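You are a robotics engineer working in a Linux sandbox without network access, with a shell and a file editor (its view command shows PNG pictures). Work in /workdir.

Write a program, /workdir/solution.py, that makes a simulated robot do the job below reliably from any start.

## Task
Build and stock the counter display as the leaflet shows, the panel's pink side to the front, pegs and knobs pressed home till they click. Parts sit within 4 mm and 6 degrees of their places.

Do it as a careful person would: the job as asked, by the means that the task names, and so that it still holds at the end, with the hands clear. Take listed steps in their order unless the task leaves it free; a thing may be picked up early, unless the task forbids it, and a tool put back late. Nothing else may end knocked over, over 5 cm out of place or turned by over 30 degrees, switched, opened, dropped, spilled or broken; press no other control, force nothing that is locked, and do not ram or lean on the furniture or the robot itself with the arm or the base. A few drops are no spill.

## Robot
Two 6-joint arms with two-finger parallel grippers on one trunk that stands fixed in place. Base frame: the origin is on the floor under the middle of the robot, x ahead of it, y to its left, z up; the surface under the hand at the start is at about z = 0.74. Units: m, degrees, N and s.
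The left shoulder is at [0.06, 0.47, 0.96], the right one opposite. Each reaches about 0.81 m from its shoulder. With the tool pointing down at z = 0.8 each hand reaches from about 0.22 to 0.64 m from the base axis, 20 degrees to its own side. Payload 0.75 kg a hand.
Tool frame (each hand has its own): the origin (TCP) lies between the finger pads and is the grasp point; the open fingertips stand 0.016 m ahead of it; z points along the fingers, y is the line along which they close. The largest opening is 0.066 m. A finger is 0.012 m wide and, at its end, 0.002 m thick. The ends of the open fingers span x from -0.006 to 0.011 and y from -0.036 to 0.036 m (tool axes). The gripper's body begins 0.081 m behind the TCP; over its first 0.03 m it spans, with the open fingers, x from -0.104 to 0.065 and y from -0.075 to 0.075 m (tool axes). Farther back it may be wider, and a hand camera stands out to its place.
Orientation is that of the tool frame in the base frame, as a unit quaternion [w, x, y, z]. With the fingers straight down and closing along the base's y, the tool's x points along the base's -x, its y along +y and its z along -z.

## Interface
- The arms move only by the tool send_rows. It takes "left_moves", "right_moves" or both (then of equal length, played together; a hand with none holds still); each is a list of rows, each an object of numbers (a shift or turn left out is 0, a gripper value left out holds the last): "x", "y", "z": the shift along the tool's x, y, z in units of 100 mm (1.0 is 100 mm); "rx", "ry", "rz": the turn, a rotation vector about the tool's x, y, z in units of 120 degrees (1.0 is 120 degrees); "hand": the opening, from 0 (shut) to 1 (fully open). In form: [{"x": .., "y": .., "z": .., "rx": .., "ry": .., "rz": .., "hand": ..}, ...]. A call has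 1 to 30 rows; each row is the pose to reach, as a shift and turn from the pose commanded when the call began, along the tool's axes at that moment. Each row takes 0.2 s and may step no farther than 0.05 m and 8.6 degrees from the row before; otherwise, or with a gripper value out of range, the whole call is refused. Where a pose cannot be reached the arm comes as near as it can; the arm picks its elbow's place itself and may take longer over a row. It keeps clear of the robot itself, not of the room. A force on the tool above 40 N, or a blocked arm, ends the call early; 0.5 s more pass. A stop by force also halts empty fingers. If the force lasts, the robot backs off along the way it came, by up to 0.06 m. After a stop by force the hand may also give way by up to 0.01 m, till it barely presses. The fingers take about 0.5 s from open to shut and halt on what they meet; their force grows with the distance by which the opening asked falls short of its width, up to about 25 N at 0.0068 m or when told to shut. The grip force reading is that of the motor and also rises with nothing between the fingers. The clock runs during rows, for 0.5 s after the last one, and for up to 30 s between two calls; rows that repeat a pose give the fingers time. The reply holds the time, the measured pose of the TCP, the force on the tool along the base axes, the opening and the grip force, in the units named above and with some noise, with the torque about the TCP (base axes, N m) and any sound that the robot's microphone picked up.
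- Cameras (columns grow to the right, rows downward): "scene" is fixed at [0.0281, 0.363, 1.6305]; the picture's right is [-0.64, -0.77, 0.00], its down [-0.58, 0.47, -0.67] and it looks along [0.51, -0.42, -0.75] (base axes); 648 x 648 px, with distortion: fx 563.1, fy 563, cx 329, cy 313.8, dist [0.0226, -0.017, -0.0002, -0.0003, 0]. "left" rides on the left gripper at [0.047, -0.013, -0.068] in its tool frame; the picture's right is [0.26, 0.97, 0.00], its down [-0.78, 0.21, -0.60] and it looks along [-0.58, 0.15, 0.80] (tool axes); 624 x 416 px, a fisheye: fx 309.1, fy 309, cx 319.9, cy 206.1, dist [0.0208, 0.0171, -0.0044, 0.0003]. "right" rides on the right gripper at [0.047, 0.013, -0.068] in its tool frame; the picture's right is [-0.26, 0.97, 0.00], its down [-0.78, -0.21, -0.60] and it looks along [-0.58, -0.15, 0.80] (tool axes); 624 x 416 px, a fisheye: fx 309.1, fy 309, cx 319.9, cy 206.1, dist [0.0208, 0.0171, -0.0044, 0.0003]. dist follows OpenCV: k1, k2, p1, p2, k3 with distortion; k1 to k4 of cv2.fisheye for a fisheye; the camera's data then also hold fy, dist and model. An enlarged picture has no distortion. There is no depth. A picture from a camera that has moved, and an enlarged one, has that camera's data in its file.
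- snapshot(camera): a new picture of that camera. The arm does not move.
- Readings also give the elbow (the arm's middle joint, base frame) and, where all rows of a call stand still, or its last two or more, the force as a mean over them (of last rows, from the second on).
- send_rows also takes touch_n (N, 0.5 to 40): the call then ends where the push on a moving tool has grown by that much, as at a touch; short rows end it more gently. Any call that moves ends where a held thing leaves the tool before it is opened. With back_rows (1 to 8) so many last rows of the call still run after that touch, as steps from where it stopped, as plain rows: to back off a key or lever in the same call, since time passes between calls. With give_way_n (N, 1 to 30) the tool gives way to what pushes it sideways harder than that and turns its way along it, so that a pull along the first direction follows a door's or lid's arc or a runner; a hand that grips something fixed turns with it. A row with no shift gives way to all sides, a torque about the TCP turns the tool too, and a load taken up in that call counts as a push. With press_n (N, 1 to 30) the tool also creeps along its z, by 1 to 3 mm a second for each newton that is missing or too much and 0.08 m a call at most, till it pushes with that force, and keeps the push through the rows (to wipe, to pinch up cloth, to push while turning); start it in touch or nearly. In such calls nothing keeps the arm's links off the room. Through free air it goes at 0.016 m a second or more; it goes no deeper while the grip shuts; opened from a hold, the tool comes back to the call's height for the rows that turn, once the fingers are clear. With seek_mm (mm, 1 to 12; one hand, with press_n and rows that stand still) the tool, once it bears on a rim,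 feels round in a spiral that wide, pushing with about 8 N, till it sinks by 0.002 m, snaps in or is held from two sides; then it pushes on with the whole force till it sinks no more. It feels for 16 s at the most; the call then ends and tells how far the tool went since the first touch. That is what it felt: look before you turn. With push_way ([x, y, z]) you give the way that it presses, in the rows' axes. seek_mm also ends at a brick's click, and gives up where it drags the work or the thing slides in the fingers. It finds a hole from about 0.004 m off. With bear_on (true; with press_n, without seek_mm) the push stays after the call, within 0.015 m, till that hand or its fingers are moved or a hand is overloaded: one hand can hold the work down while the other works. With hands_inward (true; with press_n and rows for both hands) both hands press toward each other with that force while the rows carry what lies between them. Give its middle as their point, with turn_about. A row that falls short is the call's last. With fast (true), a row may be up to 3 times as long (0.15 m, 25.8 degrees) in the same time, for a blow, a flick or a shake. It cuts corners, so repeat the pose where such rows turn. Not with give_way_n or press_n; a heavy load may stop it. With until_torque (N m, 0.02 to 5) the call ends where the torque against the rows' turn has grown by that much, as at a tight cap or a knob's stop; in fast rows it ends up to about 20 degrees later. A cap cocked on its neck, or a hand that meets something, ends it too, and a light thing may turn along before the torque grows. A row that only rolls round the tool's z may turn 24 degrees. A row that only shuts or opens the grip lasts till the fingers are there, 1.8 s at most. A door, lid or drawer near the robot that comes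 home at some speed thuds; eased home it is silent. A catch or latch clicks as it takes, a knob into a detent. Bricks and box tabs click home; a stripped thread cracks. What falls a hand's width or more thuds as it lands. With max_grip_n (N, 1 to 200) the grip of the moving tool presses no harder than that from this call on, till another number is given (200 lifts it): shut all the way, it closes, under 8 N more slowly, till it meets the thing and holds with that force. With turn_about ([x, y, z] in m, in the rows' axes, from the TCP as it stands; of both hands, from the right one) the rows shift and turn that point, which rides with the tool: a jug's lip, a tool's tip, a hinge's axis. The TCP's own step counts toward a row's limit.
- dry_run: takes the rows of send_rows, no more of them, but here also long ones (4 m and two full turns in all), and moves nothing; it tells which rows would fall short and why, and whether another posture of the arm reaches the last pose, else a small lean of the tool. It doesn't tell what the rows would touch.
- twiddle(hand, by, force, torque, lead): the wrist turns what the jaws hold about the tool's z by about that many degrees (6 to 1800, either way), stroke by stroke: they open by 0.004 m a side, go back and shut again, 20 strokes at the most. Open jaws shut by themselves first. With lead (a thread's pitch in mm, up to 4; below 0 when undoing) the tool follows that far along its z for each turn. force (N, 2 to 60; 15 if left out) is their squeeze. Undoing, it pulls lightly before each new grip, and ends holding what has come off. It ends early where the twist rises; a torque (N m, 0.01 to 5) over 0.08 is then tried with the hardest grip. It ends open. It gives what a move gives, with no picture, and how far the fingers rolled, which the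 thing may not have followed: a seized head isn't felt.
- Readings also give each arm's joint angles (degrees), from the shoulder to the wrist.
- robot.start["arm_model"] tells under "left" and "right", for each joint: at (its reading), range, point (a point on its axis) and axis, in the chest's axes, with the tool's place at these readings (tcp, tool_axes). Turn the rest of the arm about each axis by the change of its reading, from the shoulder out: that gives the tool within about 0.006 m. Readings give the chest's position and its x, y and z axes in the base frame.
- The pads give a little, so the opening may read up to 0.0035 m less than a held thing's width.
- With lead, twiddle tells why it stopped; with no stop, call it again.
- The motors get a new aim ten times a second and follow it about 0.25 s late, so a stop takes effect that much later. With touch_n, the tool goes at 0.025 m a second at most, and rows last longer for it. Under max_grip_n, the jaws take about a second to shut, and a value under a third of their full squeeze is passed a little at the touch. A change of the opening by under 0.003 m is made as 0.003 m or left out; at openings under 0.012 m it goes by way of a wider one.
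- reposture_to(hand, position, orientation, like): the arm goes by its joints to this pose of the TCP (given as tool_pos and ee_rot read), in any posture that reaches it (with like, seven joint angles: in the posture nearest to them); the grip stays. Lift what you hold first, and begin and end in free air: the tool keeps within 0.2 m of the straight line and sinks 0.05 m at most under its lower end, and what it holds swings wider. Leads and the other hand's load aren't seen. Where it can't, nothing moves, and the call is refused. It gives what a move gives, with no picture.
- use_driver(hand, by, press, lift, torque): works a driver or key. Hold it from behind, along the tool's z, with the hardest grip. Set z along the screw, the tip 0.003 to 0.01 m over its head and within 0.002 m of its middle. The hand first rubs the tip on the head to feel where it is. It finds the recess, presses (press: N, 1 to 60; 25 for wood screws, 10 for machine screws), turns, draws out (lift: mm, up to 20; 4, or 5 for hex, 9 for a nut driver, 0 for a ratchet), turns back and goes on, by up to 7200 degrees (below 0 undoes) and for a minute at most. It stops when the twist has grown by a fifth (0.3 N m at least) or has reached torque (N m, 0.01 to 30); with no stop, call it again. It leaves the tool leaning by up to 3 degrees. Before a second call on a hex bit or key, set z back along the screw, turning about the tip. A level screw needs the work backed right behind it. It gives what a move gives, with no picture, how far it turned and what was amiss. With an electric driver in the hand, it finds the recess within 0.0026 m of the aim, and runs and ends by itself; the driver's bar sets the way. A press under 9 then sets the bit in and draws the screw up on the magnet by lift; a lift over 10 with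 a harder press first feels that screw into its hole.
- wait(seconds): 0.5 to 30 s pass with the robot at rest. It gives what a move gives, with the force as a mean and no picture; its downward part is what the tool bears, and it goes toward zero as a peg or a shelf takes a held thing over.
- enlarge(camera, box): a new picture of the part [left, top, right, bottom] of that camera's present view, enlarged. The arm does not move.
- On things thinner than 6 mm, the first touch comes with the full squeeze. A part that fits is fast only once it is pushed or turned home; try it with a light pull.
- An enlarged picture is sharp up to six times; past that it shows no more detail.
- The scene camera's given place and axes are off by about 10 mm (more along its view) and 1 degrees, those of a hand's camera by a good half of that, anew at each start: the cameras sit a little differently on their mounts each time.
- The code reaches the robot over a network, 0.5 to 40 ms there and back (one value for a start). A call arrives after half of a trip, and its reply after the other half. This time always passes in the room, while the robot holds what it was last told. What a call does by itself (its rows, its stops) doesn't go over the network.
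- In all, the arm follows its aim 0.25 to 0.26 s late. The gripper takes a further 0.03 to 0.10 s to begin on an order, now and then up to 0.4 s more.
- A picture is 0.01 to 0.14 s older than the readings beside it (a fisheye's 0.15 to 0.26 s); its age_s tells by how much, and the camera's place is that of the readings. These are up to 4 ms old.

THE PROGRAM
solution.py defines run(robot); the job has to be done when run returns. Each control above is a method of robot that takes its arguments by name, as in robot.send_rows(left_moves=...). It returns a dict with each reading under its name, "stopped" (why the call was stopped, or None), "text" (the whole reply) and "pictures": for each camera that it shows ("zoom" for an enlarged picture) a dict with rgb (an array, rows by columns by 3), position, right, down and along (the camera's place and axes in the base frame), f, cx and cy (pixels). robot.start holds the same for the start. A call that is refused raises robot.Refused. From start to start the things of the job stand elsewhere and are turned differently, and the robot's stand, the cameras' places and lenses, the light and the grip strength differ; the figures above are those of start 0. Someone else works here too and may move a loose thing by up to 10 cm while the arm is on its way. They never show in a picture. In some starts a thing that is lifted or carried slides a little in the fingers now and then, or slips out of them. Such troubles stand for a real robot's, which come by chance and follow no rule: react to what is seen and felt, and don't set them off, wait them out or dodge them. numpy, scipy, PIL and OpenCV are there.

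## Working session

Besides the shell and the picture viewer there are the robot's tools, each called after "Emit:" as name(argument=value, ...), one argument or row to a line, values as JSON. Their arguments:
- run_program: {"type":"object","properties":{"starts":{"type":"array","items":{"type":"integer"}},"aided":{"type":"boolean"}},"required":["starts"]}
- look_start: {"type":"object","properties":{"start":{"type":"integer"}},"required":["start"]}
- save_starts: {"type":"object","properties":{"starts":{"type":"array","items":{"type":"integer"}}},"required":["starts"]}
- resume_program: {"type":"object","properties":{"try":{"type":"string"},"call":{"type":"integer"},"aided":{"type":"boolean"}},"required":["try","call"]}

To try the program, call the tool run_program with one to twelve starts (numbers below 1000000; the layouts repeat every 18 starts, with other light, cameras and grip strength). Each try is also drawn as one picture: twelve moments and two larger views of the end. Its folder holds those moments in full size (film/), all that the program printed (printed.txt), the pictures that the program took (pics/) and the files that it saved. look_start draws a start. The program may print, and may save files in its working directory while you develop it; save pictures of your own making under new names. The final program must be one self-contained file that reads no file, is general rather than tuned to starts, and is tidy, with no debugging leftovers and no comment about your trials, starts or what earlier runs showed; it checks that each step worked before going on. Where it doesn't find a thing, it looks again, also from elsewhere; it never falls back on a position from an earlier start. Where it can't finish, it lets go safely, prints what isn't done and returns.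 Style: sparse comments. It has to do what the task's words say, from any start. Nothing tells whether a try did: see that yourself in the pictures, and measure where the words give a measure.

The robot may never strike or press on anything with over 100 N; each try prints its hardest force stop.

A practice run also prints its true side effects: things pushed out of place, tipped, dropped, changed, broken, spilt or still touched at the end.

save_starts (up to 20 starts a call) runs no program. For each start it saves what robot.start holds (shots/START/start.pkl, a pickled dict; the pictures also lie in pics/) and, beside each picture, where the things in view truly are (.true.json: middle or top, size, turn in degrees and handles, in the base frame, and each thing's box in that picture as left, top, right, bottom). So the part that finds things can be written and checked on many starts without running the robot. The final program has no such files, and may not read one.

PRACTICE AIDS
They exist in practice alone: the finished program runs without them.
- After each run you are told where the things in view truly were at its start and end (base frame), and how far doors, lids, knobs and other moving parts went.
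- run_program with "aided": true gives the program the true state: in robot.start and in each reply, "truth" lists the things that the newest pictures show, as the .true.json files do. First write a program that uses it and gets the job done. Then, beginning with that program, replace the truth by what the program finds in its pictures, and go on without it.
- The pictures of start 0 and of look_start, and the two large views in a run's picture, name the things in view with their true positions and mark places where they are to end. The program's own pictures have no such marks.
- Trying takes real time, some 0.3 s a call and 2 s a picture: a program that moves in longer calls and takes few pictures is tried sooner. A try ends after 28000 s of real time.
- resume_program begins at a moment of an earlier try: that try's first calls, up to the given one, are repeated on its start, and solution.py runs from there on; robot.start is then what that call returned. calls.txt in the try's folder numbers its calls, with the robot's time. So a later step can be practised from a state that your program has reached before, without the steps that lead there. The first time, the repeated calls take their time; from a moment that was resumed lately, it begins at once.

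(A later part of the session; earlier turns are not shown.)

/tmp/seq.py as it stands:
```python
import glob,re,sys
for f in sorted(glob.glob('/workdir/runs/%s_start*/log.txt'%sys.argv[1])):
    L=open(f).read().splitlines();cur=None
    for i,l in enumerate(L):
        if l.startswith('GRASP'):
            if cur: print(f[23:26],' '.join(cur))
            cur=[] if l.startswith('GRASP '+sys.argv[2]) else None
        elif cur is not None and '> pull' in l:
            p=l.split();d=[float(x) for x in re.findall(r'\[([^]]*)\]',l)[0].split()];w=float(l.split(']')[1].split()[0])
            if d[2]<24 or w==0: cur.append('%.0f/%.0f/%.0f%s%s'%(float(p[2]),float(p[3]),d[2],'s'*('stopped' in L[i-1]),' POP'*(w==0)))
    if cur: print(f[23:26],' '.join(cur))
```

Emit:
run_program(
  starts=[134,140,143,150,125,135,136,137,139,145,129,132],
  aided=true,
)

```text
start 134: the program ran to its end; ended at 169 s after 85 calls; force stops 0; side effects: show panel is still touched; picture: runs/095_start134/film.png
truly, at the start (base frame, m): display base middle [0.581, -0.136, 0.757], turned -88.0 degrees; grooved post middle [0.555, 0.28, 0.854], turned -180.0 degrees; grooved post middle [0.555, 0.21, 0.854], turned -180.0 degrees; pink peg panel middle [0.746, 0.2, 0.81], turned -90.0 degrees; header sign middle [0.695, 0.2, 0.769], turned -90.0 degrees; red hair tie card middle [0.625, -0.442, 0.784], turned -90.0 degrees; yellow hair tie card middle [0.565, -0.358, 0.784], turned -90.0 degrees; blue hair tie card middle [0.625, -0.358, 0.784], turned -90.0 degrees; purple hair tie card middle [0.565, -0.442, 0.784], turned -90.0 degrees; black elastics tub middle [0.612, 0.084, 0.761], turned -1.0 degrees; orange elastics tub middle [0.452, -0.024, 0.761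], turned -113.0 degrees; green elastics tub middle [0.398, 0.326, 0.761], turned -108.0 degrees; pink post knob middle [0.45, 0.242, 0.76], turned -169.0 degrees; pink post knob middle [0.455, 0.185, 0.76], turned -163.0 degrees; display peg middle [0.466, -0.331, 0.761], turned -90.0 degrees; display peg middle [0.466, -0.377, 0.761], turned -90.0 degrees
truly, at the end (base frame, m): display base middle [0.581, -0.136, 0.757], turned -88.0 degrees; grooved post middle [0.555, 0.28, 0.854], turned -180.0 degrees; grooved post middle [0.555, 0.21, 0.854], turned -180.0 degrees; pink peg panel middle [0.733, 0.211, 0.895], turned -80.0 degrees; header sign middle [0.695, 0.2, 0.769], turned -90.0 degrees; red hair tie card middle [0.625, -0.442, 0.784], turned -90.0 degrees; yellow hair tie card middle [0.565, -0.358, 0.784], turned -90.0 degrees; blue hair tie card middle [0.625, -0.358, 0.784], turned -90.0 degrees; purple hair tie card middle [0.565, -0.442, 0.784], turned -90.0 degrees; black elastics tub middle [0.612, 0.084, 0.761], turned -1.0 degrees; orange elastics tub middle [0.452, -0.024, 0.761], turned -113.0 degrees; green elastics tub middle [0.398, 0.326, 0.761], turned -108.0 degrees; pink post knob middle [0.45, 0.242, 0.76], turned -169.0 degrees; pink post knob middle [0.455, 0.185, 0.76], turned -163.0 degrees; display peg middle [0.466, -0.331, 0.761], turned -90.0 degrees; display peg middle [0.466, -0.377, 0.761], turned -90.0 degrees
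True

start 140: the program ran to its end; ended at 100 s after 52 calls; force stops 2, the hardest at 40 N; side effects: show panel is still touched; picture: runs/095_start140/film.png
truly, at the start (base frame, m): display base middle [0.579, -0.111, 0.757], turned -82.0 degrees; grooved post middle [0.555, 0.28, 0.854], turned -180.0 degrees; grooved post middle [0.555, 0.21, 0.854], turned -180.0 degrees; pink peg panel middle [0.746, 0.2, 0.81], turned -90.0 degrees; header sign middle [0.695, 0.2, 0.769], turned -90.0 degrees; red hair tie card middle [0.625, -0.442, 0.784], turned -90.0 degrees; yellow hair tie card middle [0.565, -0.358, 0.784], turned -90.0 degrees; blue hair tie card middle [0.625, -0.358, 0.784], turned -90.0 degrees; purple hair tie card middle [0.565, -0.442, 0.784], turned -90.0 degrees; black elastics tub middle [0.321, -0.28, 0.761], turned 93.0 degrees; orange elastics tub middle [0.714, -0.351, 0.761], turned -6.0 degrees; green elastics tub middle [0.337, 0.09, 0.761], turned 44.0 degrees; pink post knob middle [0.466, 0.296, 0.755], turned -70.0 degrees; pink post knob middle [0.589, 0.119, 0.752], turned 162.0 degrees; display peg middle [0.466, -0.331, 0.761], turned -90.0 degrees; display peg middle [0.466, -0.377, 0.761], turned -90.0 degrees
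truly, at the end (base frame, m): display base middle [0.579, -0.111, 0.757], turned -82.0 degrees; grooved post middle [0.555, 0.28, 0.854], turned -180.0 degrees; grooved post middle [0.555, 0.21, 0.854], turned -180.0 degrees; pink peg panel middle [0.743, 0.211, 0.901], turned -80.0 degrees; header sign middle [0.695, 0.2, 0.769], turned -90.0 degrees; red hair tie card middle [0.625, -0.442, 0.784], turned -90.0 degrees; yellow hair tie card middle [0.565, -0.358, 0.784], turned -90.0 degrees; blue hair tie card middle [0.625, -0.358, 0.784], turned -90.0 degrees; purple hair tie card middle [0.565, -0.442, 0.784], turned -90.0 degrees; black elastics tub middle [0.321, -0.28, 0.761], turned 93.0 degrees; orange elastics tub middle [0.714, -0.351, 0.761], turned -6.0 degrees; green elastics tub middle [0.337, 0.09, 0.761], turned 44.0 degrees; pink post knob middle [0.589, 0.119, 0.752], turned 162.0 degrees; display peg middle [0.466, -0.331, 0.761], turned -90.0 degrees; display peg middle [0.466, -0.377, 0.761], turned -90.0 degrees; display peg middle [0.466, -0.423, 0.761], turned -90.0 degrees
True

start 143: the program ran to its end; ended at 101 s after 49 calls; force stops 1, the hardest at 40 N; side effects: show panel is still touched; picture: runs/095_start143/film.png
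truly, at the start (base frame, m): display base middle [0.581, -0.085, 0.757], turned -90.0 degrees; grooved post middle [0.555, 0.28, 0.854], turned -180.0 degrees; grooved post middle [0.555, 0.21, 0.854], turned -180.0 degrees; pink peg panel middle [0.746, 0.2, 0.81], turned -90.0 degrees; header sign middle [0.695, 0.2, 0.769], turned -90.0 degrees; red hair tie card middle [0.625, -0.442, 0.784], turned -90.0 degrees; yellow hair tie card middle [0.565, -0.358, 0.784], turned -90.0 degrees; blue hair tie card middle [0.625, -0.358, 0.784], turned -90.0 degrees; purple hair tie card middle [0.565, -0.442, 0.784], turned -90.0 degrees; black elastics tub middle [0.723, -0.232, 0.761], turned -128.0 degrees; orange elastics tub middle [0.36, -0.067, 0.761], turned -84.0 degrees; green elastics tub middle [0.376, 0.312, 0.761], turned 134.0 degrees; pink post knob middle [0.46, 0.248, 0.76], turned -90.0 degrees; pink post knob middle [0.444, 0.077, 0.752], turned 52.0 degrees; display peg middle [0.466, -0.331, 0.761], turned -90.0 degrees; display peg middle [0.466, -0.377, 0.761], turned -90.0 degrees
truly, at the end (base frame, m): display base middle [0.581, -0.085, 0.757], turned -90.0 degrees; grooved post middle [0.555, 0.28, 0.854], turned -180.0 degrees; grooved post middle [0.555, 0.21, 0.854], turned -180.0 degrees; pink peg panel middle [0.737, 0.207, 0.914], turned -82.0 degrees; header sign middle [0.695, 0.2, 0.769], turned -90.0 degrees; red hair tie card middle [0.625, -0.442, 0.784], turned -90.0 degrees; yellow hair tie card middle [0.565, -0.358, 0.784], turned -90.0 degrees; blue hair tie card middle [0.625, -0.358, 0.784], turned -90.0 degrees; purple hair tie card middle [0.565, -0.442, 0.784], turned -90.0 degrees; black elastics tub middle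 [0.723, -0.232, 0.761], turned -128.0 degrees; orange elastics tub middle [0.36, -0.067, 0.761], turned -84.0 degrees; green elastics tub middle [0.376, 0.312, 0.761], turned 134.0 degrees; pink post knob middle [0.46, 0.248, 0.76], turned -90.0 degrees; pink post knob middle [0.444, 0.077, 0.752], turned 52.0 degrees; display peg middle [0.466, -0.331, 0.761], turned -90.0 degrees; display peg middle [0.466, -0.377, 0.761], turned -90.0 degrees
True

start 150: the program ran to its end; ended at 103 s after 52 calls; force stops 0; side effects: show panel is still touched; picture: runs/095_start150/film.png
truly, at the start (base frame, m): display base middle [0.577, -0.071, 0.757], turned 90.0 degrees; grooved post middle [0.555, 0.28, 0.854], turned -180.0 degrees; grooved post middle [0.555, 0.21, 0.854], turned -180.0 degrees; pink peg panel middle [0.746, 0.2, 0.81], turned -90.0 degrees; header sign middle [0.695, 0.2, 0.769], turned -90.0 degrees; red hair tie card middle [0.625, -0.442, 0.784], turned -90.0 degrees; yellow hair tie card middle [0.565, -0.358, 0.784], turned -90.0 degrees; blue hair tie card middle [0.625, -0.358, 0.784], turned -90.0 degrees; purple hair tie card middle [0.565, -0.442, 0.784], turned -90.0 degrees; black elastics tub middle [0.393, 0.206, 0.761], turned 9.0 degrees; orange elastics tub middle [0.376, -0.051, 0.761], turned 50.0 degrees; green elastics tub middle [0.393, 0.123, 0.761], turned -21.0 degrees; pink post knob middle [0.46, 0.248, 0.76], turned -90.0 degrees; pink post knob middle [0.427, 0.019, 0.752], turned 119.0 degrees; display peg middle [0.466, -0.331, 0.761], turned -90.0 degrees; display peg middle [0.466, -0.377, 0.761], turned -90.0 degrees
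truly, at the end (base frame, m): display base middle [0.577, -0.071, 0.757], turned 90.0 degrees; grooved post middle [0.555, 0.28, 0.854], turned -180.0 degrees; grooved post middle [0.555, 0.21, 0.854], turned -180.0 degrees; pink peg panel middle [0.735, 0.204, 0.912], turned -84.0 degrees; header sign middle [0.695, 0.2, 0.769], turned -90.0 degrees; red hair tie card middle [0.625, -0.442, 0.784], turned -90.0 degrees; yellow hair tie card middle [0.565, -0.358, 0.784], turned -90.0 degrees; blue hair tie card middle [0.625, -0.358, 0.784], turned -90.0 degrees; purple hair tie card middle [0.565, -0.442, 0.784], turned -90.0 degrees; black elastics tub middle [0.393, 0.206, 0.761], turned 9.0 degrees; orange elastics tub middle [0.376, -0.051, 0.761], turned 50.0 degrees; green elastics tub middle [0.393, 0.123, 0.761], turned -21.0 degrees; pink post knob middle [0.46, 0.248, 0.76], turned -90.0 degrees; pink post knob middle [0.427, 0.019, 0.752], turned 119.0 degrees; display peg middle [0.466, -0.331, 0.761], turned -90.0 degrees; display peg middle [0.466, -0.377, 0.761], turned -90.0 degrees
True

start 125: the program ran to its end; ended at 162 s after 94 calls; force stops 7, the hardest at 40 N; side effects: show panel is still touched; picture: runs/095_start125/film.png
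truly, at the start (base frame, m): display base middle [0.581, -0.085, 0.757], turned -90.0 degrees; grooved post middle [0.555, 0.28, 0.854], turned -180.0 degrees; grooved post middle [0.555, 0.21, 0.854], turned -180.0 degrees; pink peg panel middle [0.746, 0.2, 0.81], turned -90.0 degrees; header sign middle [0.695, 0.2, 0.769], turned -90.0 degrees; red hair tie card middle [0.625, -0.442, 0.784], turned -90.0 degrees; yellow hair tie card middle [0.565, -0.358, 0.784], turned -90.0 degrees; blue hair tie card middle [0.625, -0.358, 0.784], turned -90.0 degrees; purple hair tie card middle [0.565, -0.442, 0.784], turned -90.0 degrees; black elastics tub middle [0.723, -0.232, 0.761], turned -128.0 degrees; orange elastics tub middle [0.36, -0.066, 0.761], turned -84.0 degrees; green elastics tub middle [0.376, 0.312, 0.761], turned 134.0 degrees; pink post knob middle [0.46, 0.248, 0.76], turned -90.0 degrees; pink post knob middle [0.444, 0.078, 0.752], turned 52.0 degrees; display peg middle [0.466, -0.331, 0.761], turned -90.0 degrees; display peg middle [0.466, -0.377, 0.761], turned -90.0 degrees
truly, at the end (base frame, m): display base middle [0.581, -0.085, 0.757], turned -90.0 degrees; grooved post middle [0.555, 0.28, 0.854], turned -180.0 degrees; grooved post middle [0.555, 0.21, 0.854], turned -180.0 degrees; pink peg panel middle [0.734, 0.207, 0.878], turned -81.0 degrees; header sign middle [0.695, 0.2, 0.769], turned -90.0 degrees; red hair tie card middle [0.625, -0.442, 0.784], turned -90.0 degrees; yellow hair tie card middle [0.565, -0.358, 0.784], turned -90.0 degrees; blue hair tie card middle [0.625, -0.358, 0.784], turned -90.0 degrees; purple hair tie card middle [0.565, -0.442, 0.784], turned -90.0 degrees; black elastics tub middle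 [0.723, -0.232, 0.761], turned -128.0 degrees; orange elastics tub middle [0.36, -0.066, 0.761], turned -84.0 degrees; green elastics tub middle [0.376, 0.312, 0.761], turned 134.0 degrees; pink post knob middle [0.46, 0.248, 0.76], turned -90.0 degrees; pink post knob middle [0.444, 0.078, 0.752], turned 52.0 degrees; display peg middle [0.466, -0.331, 0.761], turned -90.0 degrees; display peg middle [0.466, -0.377, 0.761], turned -90.0 degrees
True

start 135: the program ran to its end; ended at 343 s after 207 calls; force stops 9, the hardest at 40 N; side effects: none; picture: runs/095_start135/film.png
truly, at the start (base frame, m): display base middle [0.64, -0.129, 0.757], turned 98.0 degrees; grooved post middle [0.555, 0.28, 0.854], turned -180.0 degrees; grooved post middle [0.555, 0.21, 0.854], turned -180.0 degrees; pink peg panel middle [0.746, 0.2, 0.81], turned -90.0 degrees; header sign middle [0.695, 0.2, 0.769], turned -90.0 degrees; red hair tie card middle [0.625, -0.442, 0.784], turned -90.0 degrees; yellow hair tie card middle [0.565, -0.358, 0.784], turned -90.0 degrees; blue hair tie card middle [0.625, -0.358, 0.784], turned -90.0 degrees; purple hair tie card middle [0.565, -0.442, 0.784], turned -90.0 degrees; black elastics tub middle [0.516, 0.097, 0.761], turned -58.0 degrees; orange elastics tub middle [0.503, -0.26, 0.761], turned -177.0 degrees; green elastics tub middle [0.375, -0.324, 0.761], turned 89.0 degrees; pink post knob middle [0.402, 0.293, 0.752], turned 83.0 degrees; pink post knob middle [0.458, 0.104, 0.752], turned -138.0 degrees; display peg middle [0.466, -0.331, 0.761], turned -90.0 degrees; display peg middle [0.466, -0.377, 0.761], turned -90.0 degrees
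truly, at the end (base frame, m): display base middle [0.64, -0.129, 0.757], turned 98.0 degrees; grooved post middle [0.555, 0.28, 0.854], turned -180.0 degrees; grooved post middle [0.555, 0.21, 0.854], turned -180.0 degrees; pink peg panel middle [0.755, 0.198, 0.81], turned -90.0 degrees; header sign middle [0.695, 0.2, 0.769], turned -90.0 degrees; red hair tie card middle [0.625, -0.442, 0.784], turned -90.0 degrees; yellow hair tie card middle [0.565, -0.358, 0.784], turned -90.0 degrees; blue hair tie card middle [0.625, -0.358, 0.784], turned -90.0 degrees; purple hair tie card middle [0.565, -0.442, 0.784], turned -90.0 degrees; black elastics tub middle [0.516, 0.097, 0.761], turned -58.0 degrees; orange elastics tub middle [0.503, -0.26, 0.761], turned -177.0 degrees; green elastics tub middle [0.375, -0.324, 0.761], turned 89.0 degrees; pink post knob middle [0.402, 0.293, 0.752], turned 83.0 degrees; pink post knob middle [0.458, 0.103, 0.752], turned -140.0 degrees; display peg middle [0.466, -0.331, 0.761], turned -90.0 degrees; display peg middle [0.466, -0.377, 0.761], turned -90.0 degrees
FAILED p lib.Trouble: given up after 5 tries
False

start 136: the program ran to its end; ended at 103 s after 50 calls; force stops 2, the hardest at 40 N; side effects: show panel is still touched; picture: runs/095_start136/film.png
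truly, at the start (base frame, m): display base middle [0.531, -0.116, 0.757], turned 85.0 degrees; grooved post middle [0.555, 0.28, 0.854], turned -180.0 degrees; grooved post middle [0.555, 0.21, 0.854], turned -180.0 degrees; pink peg panel middle [0.746, 0.2, 0.81], turned -90.0 degrees; header sign middle [0.695, 0.2, 0.769], turned -90.0 degrees; red hair tie card middle [0.625, -0.442, 0.784], turned -90.0 degrees; yellow hair tie card middle [0.565, -0.358, 0.784], turned -90.0 degrees; blue hair tie card middle [0.625, -0.358, 0.784], turned -90.0 degrees; purple hair tie card middle [0.565, -0.442, 0.784], turned -90.0 degrees; black elastics tub middle [0.36, -0.265, 0.761], turned -139.0 degrees; orange elastics tub middle [0.381, -0.408, 0.761], turned 151.0 degrees; green elastics tub middle [0.398, 0.005, 0.761], turned 162.0 degrees; pink post knob middle [0.46, 0.248, 0.76], turned -90.0 degrees; pink post knob middle [0.327, 0.016, 0.752], turned -31.0 degrees; display peg middle [0.466, -0.331, 0.761], turned -90.0 degrees; display peg middle [0.466, -0.377, 0.761], turned -90.0 degrees
truly, at the end (base frame, m): display base middle [0.531, -0.116, 0.757], turned 85.0 degrees; grooved post middle [0.555, 0.28, 0.854], turned -180.0 degrees; grooved post middle [0.555, 0.21, 0.854], turned -180.0 degrees; pink peg panel middle [0.73, 0.21, 0.894], turned -82.0 degrees; header sign middle [0.695, 0.2, 0.769], turned -90.0 degrees; red hair tie card middle [0.625, -0.442, 0.784], turned -90.0 degrees; yellow hair tie card middle [0.565, -0.358, 0.784], turned -90.0 degrees; blue hair tie card middle [0.625, -0.358, 0.784], turned -90.0 degrees; purple hair tie card middle [0.565, -0.442, 0.784], turned -90.0 degrees; black elastics tub middle [0.36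, -0.265, 0.761], turned -139.0 degrees; orange elastics tub middle [0.381, -0.408, 0.761], turned 151.0 degrees; green elastics tub middle [0.398, 0.005, 0.761], turned 162.0 degrees; pink post knob middle [0.46, 0.248, 0.76], turned -90.0 degrees; pink post knob middle [0.327, 0.016, 0.752], turned -31.0 degrees; display peg middle [0.466, -0.377, 0.761], turned -90.0 degrees; display peg middle [0.466, -0.423, 0.761], turned -90.0 degrees
True

start 137: the program ran to its end; ended at 103 s after 52 calls; force stops 2, the hardest at 40 N; side effects: show panel is still touched; picture: runs/095_start137/film.png
truly, at the start (base frame, m): display base middle [0.354, -0.033, 0.757], turned -180.0 degrees; grooved post middle [0.555, 0.28, 0.854], turned -180.0 degrees; grooved post middle [0.555, 0.21, 0.854], turned -180.0 degrees; pink peg panel middle [0.746, 0.2, 0.81], turned -90.0 degrees; header sign middle [0.695, 0.2, 0.769], turned -90.0 degrees; red hair tie card middle [0.625, -0.442, 0.784], turned -90.0 degrees; yellow hair tie card middle [0.565, -0.358, 0.784], turned -90.0 degrees; blue hair tie card middle [0.625, -0.358, 0.784], turned -90.0 degrees; purple hair tie card middle [0.565, -0.442, 0.784], turned -90.0 degrees; black elastics tub middle [0.362, 0.131, 0.761], turned 100.0 degrees; orange elastics tub middle [0.392, -0.16, 0.761], turned 13.0 degrees; green elastics tub middle [0.615, 0.18, 0.761], turned 121.0 degrees; pink post knob middle [0.504, 0.343, 0.754], turned 42.0 degrees; pink post knob middle [0.464, 0.235, 0.76], turned 71.0 degrees; display peg middle [0.466, -0.331, 0.761], turned -90.0 degrees; display peg middle [0.466, -0.377, 0.761], turned -90.0 degrees
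truly, at the end (base frame, m): display base middle [0.354, -0.033, 0.757], turned -180.0 degrees; grooved post middle [0.555, 0.28, 0.854], turned -180.0 degrees; grooved post middle [0.555, 0.21, 0.854], turned -180.0 degrees; pink peg panel middle [0.728, 0.207, 0.896], turned -84.0 degrees; header sign middle [0.695, 0.2, 0.769], turned -90.0 degrees; red hair tie card middle [0.625, -0.442, 0.784], turned -90.0 degrees; yellow hair tie card middle [0.565, -0.358, 0.784], turned -90.0 degrees; blue hair tie card middle [0.625, -0.358, 0.784], turned -90.0 degrees; purple hair tie card middle [0.565, -0.442, 0.784], turned -90.0 degrees; black elastics tub middle [0.362, 0.131, 0.761], turned 100.0 degrees; orange elastics tub middle [0.392, -0.16, 0.761], turned 13.0 degrees; green elastics tub middle [0.615, 0.18, 0.761], turned 121.0 degrees; pink post knob middle [0.504, 0.343, 0.754], turned 42.0 degrees; pink post knob middle [0.464, 0.235, 0.76], turned 71.0 degrees; display peg middle [0.466, -0.331, 0.761], turned -90.0 degrees; display peg middle [0.466, -0.377, 0.761], turned -90.0 degrees
True

start 139: the program ran to its end; ended at 95 s after 45 calls; force stops 0; side effects: show panel is still touched; picture: runs/095_start139/film.png
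truly, at the start (base frame, m): display base middle [0.547, -0.081, 0.757], turned -74.0 degrees; grooved post middle [0.555, 0.28, 0.854], turned -180.0 degrees; grooved post middle [0.555, 0.21, 0.854], turned -180.0 degrees; pink peg panel middle [0.746, 0.2, 0.81], turned -90.0 degrees; header sign middle [0.695, 0.2, 0.769], turned -90.0 degrees; red hair tie card middle [0.625, -0.442, 0.784], turned -90.0 degrees; yellow hair tie card middle [0.565, -0.358, 0.784], turned -90.0 degrees; blue hair tie card middle [0.625, -0.358, 0.784], turned -90.0 degrees; purple hair tie card middle [0.565, -0.442, 0.784], turned -90.0 degrees; black elastics tub middle [0.348, -0.373, 0.761], turned 83.0 degrees; orange elastics tub middle [0.344, -0.209, 0.761], turned -3.0 degrees; green elastics tub middle [0.358, -0.065, 0.761], turned -90.0 degrees; pink post knob middle [0.378, 0.301, 0.752], turned -71.0 degrees; pink post knob middle [0.443, 0.202, 0.76], turned 103.0 degrees; display peg middle [0.466, -0.331, 0.761], turned -90.0 degrees; display peg middle [0.466, -0.377, 0.761], turned -90.0 degrees
truly, at the end (base frame, m): display base middle [0.547, -0.081, 0.757], turned -74.0 degrees; grooved post middle [0.555, 0.28, 0.854], turned -180.0 degrees; grooved post middle [0.555, 0.21, 0.854], turned -180.0 degrees; pink peg panel middle [0.728, 0.207, 0.903], turned -84.0 degrees; header sign middle [0.695, 0.2, 0.769], turned -90.0 degrees; red hair tie card middle [0.625, -0.442, 0.784], turned -90.0 degrees; yellow hair tie card middle [0.565, -0.358, 0.784], turned -90.0 degrees; blue hair tie card middle [0.625, -0.358, 0.784], turned -90.0 degrees; purple hair tie card middle [0.565, -0.442, 0.784], turned -90.0 degrees; black elastics tub middle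 [0.348, -0.373, 0.761], turned 83.0 degrees; orange elastics tub middle [0.344, -0.209, 0.761], turned -3.0 degrees; green elastics tub middle [0.358, -0.065, 0.761], turned -90.0 degrees; pink post knob middle [0.378, 0.301, 0.752], turned -71.0 degrees; pink post knob middle [0.443, 0.202, 0.76], turned 103.0 degrees; display peg middle [0.466, -0.331, 0.761], turned -90.0 degrees; display peg middle [0.466, -0.377, 0.761], turned -90.0 degrees
True

start 145: the program ran to its end; ended at 100 s after 50 calls; force stops 2, the hardest at 40 N; side effects: show panel is still touched; picture: runs/095_start145/film.png
truly, at the start (base frame, m): display base middle [0.576, -0.11, 0.757], turned -88.0 degrees; grooved post middle [0.555, 0.28, 0.854], turned -180.0 degrees; grooved post middle [0.555, 0.21, 0.854], turned -180.0 degrees; pink peg panel middle [0.746, 0.2, 0.81], turned -90.0 degrees; header sign middle [0.695, 0.2, 0.769], turned -90.0 degrees; red hair tie card middle [0.625, -0.442, 0.784], turned -90.0 degrees; yellow hair tie card middle [0.565, -0.358, 0.784], turned -90.0 degrees; blue hair tie card middle [0.625, -0.358, 0.784], turned -90.0 degrees; purple hair tie card middle [0.565, -0.442, 0.784], turned -90.0 degrees; black elastics tub middle [0.281, -0.275, 0.761], turned -179.0 degrees; orange elastics tub middle [0.363, -0.17, 0.761], turned -69.0 degrees; green elastics tub middle [0.403, -0.005, 0.761], turned -31.0 degrees; pink post knob middle [0.475, 0.348, 0.754], turned -40.0 degrees; pink post knob middle [0.522, 0.101, 0.752], turned 23.0 degrees; display peg middle [0.466, -0.331, 0.761], turned -90.0 degrees; display peg middle [0.466, -0.377, 0.761], turned -90.0 degrees
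truly, at the end (base frame, m): display base middle [0.576, -0.11, 0.757], turned -88.0 degrees; grooved post middle [0.555, 0.28, 0.854], turned -180.0 degrees; grooved post middle [0.555, 0.21, 0.854], turned -180.0 degrees; pink peg panel middle [0.738, 0.217, 0.896], turned -79.0 degrees; header sign middle [0.695, 0.2, 0.769], turned -90.0 degrees; red hair tie card middle [0.625, -0.442, 0.784], turned -90.0 degrees; yellow hair tie card middle [0.565, -0.358, 0.784], turned -90.0 degrees; blue hair tie card middle [0.625, -0.358, 0.784], turned -90.0 degrees; purple hair tie card middle [0.565, -0.442, 0.784], turned -90.0 degrees; black elastics tub middle [0.281, -0.275, 0.761], turned -179.0 degrees; orange elastics tub middle [0.363, -0.17, 0.761], turned -69.0 degrees; green elastics tub middle [0.403, -0.005, 0.761], turned -31.0 degrees; pink post knob middle [0.475, 0.348, 0.754], turned -40.0 degrees; pink post knob middle [0.522, 0.101, 0.752], turned 23.0 degrees; display peg middle [0.466, -0.331, 0.761], turned -90.0 degrees; display peg middle [0.466, -0.377, 0.761], turned -90.0 degrees
True

start 129: the program ran to its end; ended at 96 s after 48 calls; force stops 1, the hardest at 40 N; side effects: show panel is still touched; picture: runs/095_start129/film.png
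truly, at the start (base frame, m): display base middle [0.566, -0.106, 0.757], turned -87.0 degrees; grooved post middle [0.555, 0.28, 0.854], turned -180.0 degrees; grooved post middle [0.555, 0.21, 0.854], turned -180.0 degrees; pink peg panel middle [0.746, 0.2, 0.81], turned -90.0 degrees; header sign middle [0.695, 0.2, 0.769], turned -90.0 degrees; red hair tie card middle [0.625, -0.442, 0.784], turned -90.0 degrees; yellow hair tie card middle [0.565, -0.358, 0.784], turned -90.0 degrees; blue hair tie card middle [0.625, -0.358, 0.784], turned -90.0 degrees; purple hair tie card middle [0.565, -0.442, 0.784], turned -90.0 degrees; black elastics tub middle [0.41, -0.153, 0.761], turned 78.0 degrees; orange elastics tub middle [0.589, 0.129, 0.761], turned -105.0 degrees; green elastics tub middle [0.328, -0.154, 0.761], turned -139.0 degrees; pink post knob middle [0.46, 0.248, 0.76], turned -90.0 degrees; pink post knob middle [0.361, 0.002, 0.752], turned 44.0 degrees; display peg middle [0.466, -0.331, 0.761], turned -90.0 degrees; display peg middle [0.466, -0.377, 0.761], turned -90.0 degrees
truly, at the end (base frame, m): display base middle [0.566, -0.106, 0.757], turned -87.0 degrees; grooved post middle [0.555, 0.28, 0.854], turned -180.0 degrees; grooved post middle [0.555, 0.21, 0.854], turned -180.0 degrees; pink peg panel middle [0.73, 0.208, 0.901], turned -83.0 degrees; header sign middle [0.695, 0.2, 0.769], turned -90.0 degrees; red hair tie card middle [0.625, -0.442, 0.784], turned -90.0 degrees; yellow hair tie card middle [0.565, -0.358, 0.784], turned -90.0 degrees; blue hair tie card middle [0.625, -0.358, 0.784], turned -90.0 degrees; purple hair tie card middle [0.565, -0.442, 0.784], turned -90.0 degrees; black elastics tub middle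 [0.41, -0.153, 0.761], turned 78.0 degrees; orange elastics tub middle [0.589, 0.129, 0.761], turned -105.0 degrees; green elastics tub middle [0.328, -0.154, 0.761], turned -139.0 degrees; pink post knob middle [0.46, 0.248, 0.76], turned -90.0 degrees; pink post knob middle [0.361, 0.002, 0.752], turned 44.0 degrees; display peg middle [0.466, -0.331, 0.761], turned -90.0 degrees; display peg middle [0.466, -0.377, 0.761], turned -90.0 degrees
True

start 132: the program ran to its end; ended at 109 s after 53 calls; force stops 1, the hardest at 40 N; side effects: show panel is still touched; picture: runs/095_start132/film.png
truly, at the start (base frame, m): display base middle [0.577, -0.071, 0.757], turned 90.0 degrees; grooved post middle [0.555, 0.28, 0.854], turned -180.0 degrees; grooved post middle [0.555, 0.21, 0.854], turned -180.0 degrees; pink peg panel middle [0.746, 0.2, 0.81], turned -90.0 degrees; header sign middle [0.695, 0.2, 0.769], turned -90.0 degrees; red hair tie card middle [0.625, -0.442, 0.784], turned -90.0 degrees; yellow hair tie card middle [0.565, -0.358, 0.784], turned -90.0 degrees; blue hair tie card middle [0.625, -0.358, 0.784], turned -90.0 degrees; purple hair tie card middle [0.565, -0.442, 0.784], turned -90.0 degrees; black elastics tub middle [0.393, 0.206, 0.761], turned 9.0 degrees; orange elastics tub middle [0.376, -0.051, 0.761], turned 50.0 degrees; green elastics tub middle [0.393, 0.123, 0.761], turned -21.0 degrees; pink post knob middle [0.46, 0.248, 0.76], turned -90.0 degrees; pink post knob middle [0.427, 0.019, 0.752], turned 119.0 degrees; display peg middle [0.466, -0.331, 0.761], turned -90.0 degrees; display peg middle [0.466, -0.377, 0.761], turned -90.0 degrees
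truly, at the end (base frame, m): display base middle [0.577, -0.071, 0.757], turned 90.0 degrees; grooved post middle [0.555, 0.28, 0.854], turned -180.0 degrees; grooved post middle [0.555, 0.21, 0.854], turned -180.0 degrees; pink peg panel middle [0.731, 0.211, 0.895], turned -82.0 degrees; header sign middle [0.695, 0.2, 0.769], turned -90.0 degrees; red hair tie card middle [0.625, -0.442, 0.784], turned -90.0 degrees; yellow hair tie card middle [0.565, -0.358, 0.784], turned -90.0 degrees; blue hair tie card middle [0.625, -0.358, 0.784], turned -90.0 degrees; purple hair tie card middle [0.565, -0.442, 0.784], turned -90.0 degrees; black elastics tub middle [0.393, 0.206, 0.761], turned 9.0 degrees; orange elastics tub middle [0.376, -0.051, 0.761], turned 50.0 degrees; green elastics tub middle [0.393, 0.123, 0.761], turned -21.0 degrees; pink post knob middle [0.46, 0.248, 0.76], turned -90.0 degrees; pink post knob middle [0.427, 0.019, 0.752], turned 119.0 degrees; display peg middle [0.466, -0.331, 0.761], turned -90.0 degrees; display peg middle [0.466, -0.377, 0.761], turned -90.0 degrees
True
```

```bash
cd /workdir && cp final.py solution.py; python3 /tmp/seq.py 095 panel; python3 /tmp/pl.py 095; grep -n "GRASP\|^the \|tipped\|^no " runs/095_start135/log.txt | cut -c1-200
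```

```text
125 2/0/2 2/0/6 2/0/6 2/0/5 4/0/7 4/0/10 4/2/10 4/2/10 5/2/13s POP
125 2/0/2 2/0/5 2/0/4 3/0/7 3/0/9 3/1/11 3/4/12 3/4/11 4/4/12 5/5/15 4/8/12s 6/8/11 7/8/14 7/8/14 8/8/16 8/10/17 10/11/20s 12/11/22 14/11/23s
129 2/0/0 3/0/3 3/0/4 3/0/4 4/0/5 5/0/5 5/0/1s 8/0/13 4/4/13 5/6/15 4/9/18
132 2/0/0 3/0/4 2/0/4 3/0/9 2/1/10 2/2/10 3/2/9s 4/2/11 4/4/12 5/5/13 5/6/17 4/10/19
134 2/0/-0 3/0/8 0/0/13s POP
134 2/0/0 3/0/8 1/0/7 2/0/7 3/0/8 3/0/8 4/0/10 4/2/11 5/3/13 4/6/17 5/10/24
135 2/0/0 3/0/1 4/0/1 4/0/2s 5/0/5 5/0/5 6/0/9 5/1/8 6/1/8 7/1/8s 8/0/30s POP
135 2/0/0 3/0/5 2/0/2 4/0/5 4/0/6 4/0/2s 7/0/20s POP
135 2/0/0 3/0/2 3/0/2 4/0/2 5/0/3 5/0/4 6/0/7 6/0/8 6/0/8 7/0/6s 8/0/31s POP
135 2/0/0 3/0/3 3/0/3 4/0/4 4/0/3s 6/0/4 6/0/6 6/0/6 7/0/12 5/4/11 6/4/13 6/6/14 6/8/21 6/11/33s POP
135 2/0/2 2/0/2 3/0/2 4/0/3 5/0/4 5/0/2s 7/0/5 6/0/2s 8/0/4s 9/0/3 10/0/23s POP
136 2/0/1 3/0/4 2/0/3 4/0/5 4/0/6 4/0/7 5/0/9 5/1/9 5/1/10 6/1/10 7/1/9s 8/1/22 5/5/24
137 2/0/0 3/0/1 4/0/1 4/0/2 5/0/7 4/0/6 5/0/7 6/0/10 5/2/11 6/2/12 6/5/12 7/5/16 6/8/16s 6/10/15s
139 2/0/8 -0/0/7 1/0/12 -0/4/12 0/6/15 -0/9/18 1/11/16
140 2/0/-0 3/0/2 4/0/2 4/0/3 5/0/4 5/0/5 6/0/9 5/1/9s 6/1/9 6/1/10 7/1/13 6/5/14s 6/8/20
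143 2/0/1 3/0/2 3/0/2 4/0/2 5/0/1s 6/0/9 4/2/8 5/2/11 4/4/10 6/4/14 5/7/18
145 2/0/0 3/0/6 1/0/6 2/0/10 1/3/9 2/3/10 3/3/10 4/3/6s 7/3/17 3/6/16s 4/10/12 6/10/13 6/10/19 7/11/19
150 2/0/8 -0/0/13 -2/4/16 -2/7/15 -1/9/16 -1/11/23
095_start134 p 0.88 u-21.8 g25.3 sw 33 tilt 28 n  3 max  3.4 st 1 w 12.5 0.0 x -0.7 1.7 the panel is not where it was
095_start132 p 0.88 u-11.8 g25.6 sw 31 tilt 28 n 16 max  5.6 st 1 w 12.3 4.4 x -1.5 -9.9 
095_start134 p 0.88 u-11.9 g25.9 sw 32 tilt 27 n 14 max  5.3 st 0 w 14.4 4.5 x -0.9 -5.2 
095_start143 p 0.88 u-11.8 g29.4 sw 32 tilt 28 n 15 max  6.5 st 1 w 13.2 4.4 x -1.8 -10.0 
095_start140 p 0.88 u-21.8 g29.6 sw 33 tilt 28 n 17 max  7.0 st 2 w 12.6 4.5 x -0.9 -2.9 
095_start150 p 0.88 u-22.1 g33.1 sw 30 tilt 28 n 12 max  4.8 st 0 w 11.3 4.3 x -0.7 -0.7 
095_start135 p 0.88 u-11.9 g33.2 sw 29 tilt 27 n  7 max  6.6 st 2 w 11.9 0.0 x -1.2 -2.6 the panel is not where it was
095_start135 p 0.88 u-11.9 g33.3 sw 29 tilt 27 n 11 max  8.4 st 2 w 11.9 0.0 x -0.7 -3.2 the panel is not where it was
095_start135 p 0.88 u-11.7 g33.4 sw 32 tilt 28 n 11 max  7.8 st 3 w 11.5 0.0 x -0.6 -5.2 the panel is not where it was
095_start135 p 0.88 u-11.9 g33.4 sw 29 tilt 27 n 14 max  6.8 st 2 w 12.3 0.0 x -2.3 -8.5 the panel is not where it was
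095_start145 p 0.88 u-21.7 g33.4 sw 30 tilt 28 n 16 max  9.8 st 2 w 11.5 4.3 x -1.4 -9.3 
095_start135 p 0.88 u-11.9 g33.5 sw 29 tilt 27 n 11 max  9.9 st 4 w 11.9 0.0 x -0.9 -1.3 the panel is not where it was
095_start125 p 0.88 u-12.0 g33.6 sw 32 tilt 28 n  9 max  5.0 st 1 w 10.8 0.0 x -1.6 -7.9 the panel is not where it was
095_start125 p 0.88 u-21.6 g33.6 sw 28 tilt 27 n 24 max 13.6 st 6 w 11.1 4.2 x -0.9 -20.2 
095_start137 p 0.86 u-26.5 g33.6 sw 29 tilt 31 n 18 max  7.1 st 2 w 11.0 4.4 x -2.1 -12.9 
095_start129 p 0.88 u-21.1 g33.7 sw 29 tilt 28 n 14 max  8.4 st 1 w 11.2 4.3 x -2.2 -4.3 
095_start136 p 0.88 u-21.9 g33.7 sw 30 tilt 28 n 16 max  8.3 st 2 w 11.5 4.3 x -1.9 -4.6 
095_start139 p 0.88 u-21.6 g33.9 sw 31 tilt 28 n 11 max  4.4 st 0 w 10.5 4.3 x -1.1 -2.4 
33:GRASP panel left [-11.7 3.1 -11.2] z [0.40 0.53 -0.75] x [0.88 -0.00 0.47] -9.71
67:the panel is not where it was
79:GRASP panel left [-114.1 5.6 -11.8] z [0.56 0.59 -0.58] x [0.72 0.00 0.69] -13.3
94:  > tipped 5.563287619110884
95:GRASP panel left [-11.9 9.0 -11.5] z [0.40 0.49 -0.78] x [0.88 0.02 0.47] -9.72
119:the panel is not where it was
131:GRASP panel left [-114.1 5.6 -11.8] z [0.56 0.59 -0.58] x [0.72 0.00 0.69] -13.28
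149:  > tipped 5.598007297654738
150:GRASP panel left [-11.9 9.0 -11.5] z [0.40 0.49 -0.78] x [0.88 0.02 0.47] -9.76
183:the panel is not where it was
195:GRASP panel left [-114.1 5.6 -11.8] z [0.56 0.59 -0.58] x [0.72 0.00 0.69] -13.32
212:  > tipped 5.533216253161093
213:GRASP panel left [-11.9 8.9 -11.5] z [0.40 0.49 -0.77] x [0.88 0.02 0.47] -9.72
251:the panel is not where it was
263:GRASP panel left [-113.1 5.0 -12.3] z [0.54 0.54 -0.64] x [0.77 0.00 0.64] -12.47
278:  > tipped 5.78865812552025
279:GRASP panel left [-11.9 9.4 -11.5] z [0.40 0.49 -0.78] x [0.88 0.02 0.47] -9.74
315:the panel is not where it was
```

```bash
cd /workdir && for r in 089 088 087 086 085 084; do echo == $r; python3 /tmp/pl.py $r 2>/dev/null | grep " p "; done; grep -n "def sheet_grasps" -A26 src/*.py
```

```text
== 089
089_start132 p -0.88 u-21.7 g25.6 sw 31 tilt 28 n 14 max  4.2 st 0 w 11.9 4.4 x -1.4 -10.3 
089_start134 p -0.88 u-21.8 g25.6 sw 32 tilt 27 n 10 max  8.1 st 2 w 12.5 0.0 x 0.0 -1.1 the panel is not where it was
089_start134 p -0.88 u-21.7 g25.7 sw 32 tilt 27 n 14 max  5.2 st 0 w 12.5 4.5 x -1.0 -11.2 
089_start134 p -0.88 u-23.1 g25.8 sw 35 tilt 28 n 13 max  9.6 st 3 w 12.5 0.0 x -0.3 -7.8 the panel is not where it was
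089_start133 p -0.88 u-21.6 g27.7 sw 33 tilt 28 n 14 max  4.3 st 0 w 11.9 4.6 x -0.9 -14.4 
089_start128 p -0.88 u-21.5 g28.5 sw 30 tilt 28 n 13 max  3.1 st 0 w 10.8 4.4 x -2.3 -10.5 
089_start129 p -0.88 u-21.1 g33.2 sw 30 tilt 27 n 15 max  7.7 st 1 w 11.6 4.3 x -1.7 -17.7 
089_start136 p -0.88 u-21.8 g33.3 sw 32 tilt 28 n 14 max  7.7 st 2 w 11.5 4.3 x -2.3 -15.6 
089_start135 p -0.88 u-21.8 g33.4 sw 31 tilt 28 n 16 max  6.2 st 1 w 11.2 4.2 x -1.1 -12.5 
089_start130 p -0.88 u-22.0 g33.5 sw 31 tilt 28 n 12 max  3.2 st 0 w 11.0 4.3 x -1.5 -7.0 
089_start131 p -0.88 u-21.9 g33.5 sw 31 tilt 28 n 14 max 10.1 st 1 w 11.2 4.3 x -0.9 -10.3 
089_start139 p -0.88 u-21.7 g33.5 sw 31 tilt 28 n 15 max  7.2 st 1 w 11.5 4.3 x -1.2 -11.4 
089_start137 p -0.88 u-22.1 g33.7 sw 32 tilt 28 n 15 max  7.3 st 1 w 12.0 4.4 x -1.9 -16.7 
089_start138 p -0.88 u-21.6 g33.8 sw 30 tilt 28 n 15 max  4.7 st 0 w 11.6 4.3 x -2.0 -17.2 
== 088
== 087
== 086
== 085
085_start125 p -0.81 u-2.5 g33.4 sw 30 tilt 36 n 19 max 10.9 st 3 w 10.5 4.3 x -1.2 -19.3 
== 084
084_start126 p -0.81 u-2.8 g22.8 sw 36 tilt 36 n 11 max  4.5 st 0 w 12.3 4.5 x -0.5 -6.1 
084_start122 p -0.81 u-2.8 g23.3 sw 33 tilt 37 n 15 max  4.1 st 0 w 11.5 4.5 x -0.5 -2.7 
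084_start118 p -0.81 u-2.7 g24.5 sw 31 tilt 36 n 14 max  6.0 st 1 w 10.8 4.5 x -1.5 -9.2 
084_start116 p -0.81 u-2.3 g26.8 sw 33 tilt 36 n 22 max 13.6 st 3 w 11.5 4.5 x -0.1 -12.0 
084_start117 p -0.81 u-2.3 g29.2 sw 29 tilt 35 n 16 max  7.7 st 2 w 10.9 4.1 x -1.8 -11.7 
084_start117 p -0.81 u-2.7 g29.5 sw 32 tilt 36 n 10 max  5.8 st 2 w 11.2 0.0 x -2.3 -7.9 the panel is not where it was
084_start120 p -0.80 u-3.5 g33.2 sw 30 tilt 37 n 12 max  3.6 st 0 w 10.6 4.2 x -1.5 -21.4 
084_start121 p -0.81 u-2.1 g33.3 sw 31 tilt 36 n 14 max  4.8 st 0 w 11.0 4.3 x -0.9 -9.4 
084_start125 p -0.81 u-2.5 g33.3 sw 30 tilt 36 n 13 max  8.8 st 3 w 10.2 0.0 x -1.5 -3.1 the panel is not where it was
084_start119 p -0.81 u-2.4 g33.4 sw 31 tilt 36 n 15 max  7.4 st 1 w 11.0 4.1 x -0.4 -11.9 
084_start124 p -0.81 u-2.4 g33.4 sw 29 tilt 36 n 16 max  6.7 st 0 w 10.9 4.2 x -2.0 -17.0 
084_start125 p -0.81 u-2.1 g33.4 sw 29 tilt 35 n 10 max  5.9 st 1 w 10.8 0.0 x -0.5 -9.5 the panel is not where it was
084_start125 p -0.81 u-2.0 g33.4 sw 28 tilt 35 n 10 max  7.8 st 3 w 10.3 0.0 x -1.2 -4.4 the panel is not where it was
084_start125 p -0.81 u-2.0 g33.5 sw 28 tilt 35 n 12 max  5.8 st 2 w 10.3 0.0 x -1.7 -12.8 the panel is not where it was
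084_start125 p -0.81 u-2.1 g33.6 sw 29 tilt 35 n 12 max  7.4 st 3 w 10.9 0.0 x -1.2 -9.9 the panel is not where it was
084_start127 p -0.81 u-1.8 g33.6 sw 30 tilt 36 n 13 max  8.1 st 0 w 10.5 4.3 x -0.8 -14.9 
084_start123 p -0.81 u-2.8 g33.8 sw 35 tilt 36 n 21 max 13.6 st 3 w 12.5 0.0 x -0.6 -13.9 the panel is not where it was
084_start123 p -0.81 u-2.3 g33.8 sw 34 tilt 36 n 13 max  5.1 st 0 w 13.0 4.2 x -1.8 -6.7 
084_start125 p -0.81 u-2.0 g33.8 sw 28 tilt 35 n 13 max  8.1 st 4 w 10.6 0.0 x -0.6 -7.4 the panel is not where it was
src/12_build.py:20:def sheet_grasps(places, depth, most, slant=1.0):
src/12_build.py-21-    """Pinches on a sheet's top edge. Where the sheet is too far away, the fingers lean across it and it swings
src/12_build.py-22-    in line with them as it leaves its rack. Gives the grasps before and after that, and their bonus."""
src/12_build.py-23-    u, tilt, swing = grid(places, np.arange(-44, 45, 4) * DEG, np.arange(0, most + 1, 1.5) * DEG).T
src/12_build.py-24-    ways = np.outer(np.sin(tilt), X) - np.outer(np.cos(tilt), Z)
src/12_build.py-25-    tips = (np.outer(u, X) - depth * Z) * MM
src/12_build.py-26-    held = pinches(tips, Y, ways)
src/12_build.py-27-    wedge = 5 * np.cos(swing) + (depth / np.cos(tilt) + 5 * abs(np.tan(tilt))) * np.sin(swing)
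src/12_build.py-28-    closings = np.outer(np.cos(swing), Y) - np.sin(swing)[:, None] * ways
src/12_build.py-29-    taken = pinches(tips + (wedge[:, None] / 2 * closings - 2.5 * Y) * MM, closings,
src/12_build.py-30-                    np.cos(swing)[:, None] * ways + np.outer(np.sin(swing), Y))
src/12_build.py-31-    return taken, held, np.tile(-15 * swing - tilt ** 2 - 20 * np.maximum(abs(tilt) - slant, 0) - 0.02 * abs(u), 2)
src/12_build.py-32-
src/12_build.py-33-
src/12_build.py-34-def footing(sheet, top):
src/12_build.py-35-    """The upright frame at the foot of a sheet, whose own frame lies at `top` from there."""
src/12_build.py-36-    return standing(*apply(sheet, -top[:3, 3]), bearing(sheet[:3, 0]))
src/12_build.py-37-
src/12_build.py-38-
src/12_build.py-39-def peg_grasps(lean):
src/12_build.py-40-    """Fingers across the middle of the rod, where they fit between the rails of its rack."""
src/12_build.py-41-    tilt, roll = grid(np.arange(-10, 31, 5) * DEG, np.arange(-16, 17, 8) * DEG).T
src/12_build.py-42-    ways = np.outer(np.sin(tilt), Z) - np.outer(np.cos(tilt), Y)
src/12_build.py-43-    grasps = pinches((np.outer(3.0 * np.tan(tilt), Z) - (0, 3.0, 23.4)) * MM, X, ways)
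src/12_build.py-44-    return pose(rotation=spin(2, np.tile(roll, 2))) @ grasps, np.tile(-3 * (tilt - lean) ** 2 - 4 * roll ** 2, 2)
src/12_build.py-45-
src/12_build.py-46-
```

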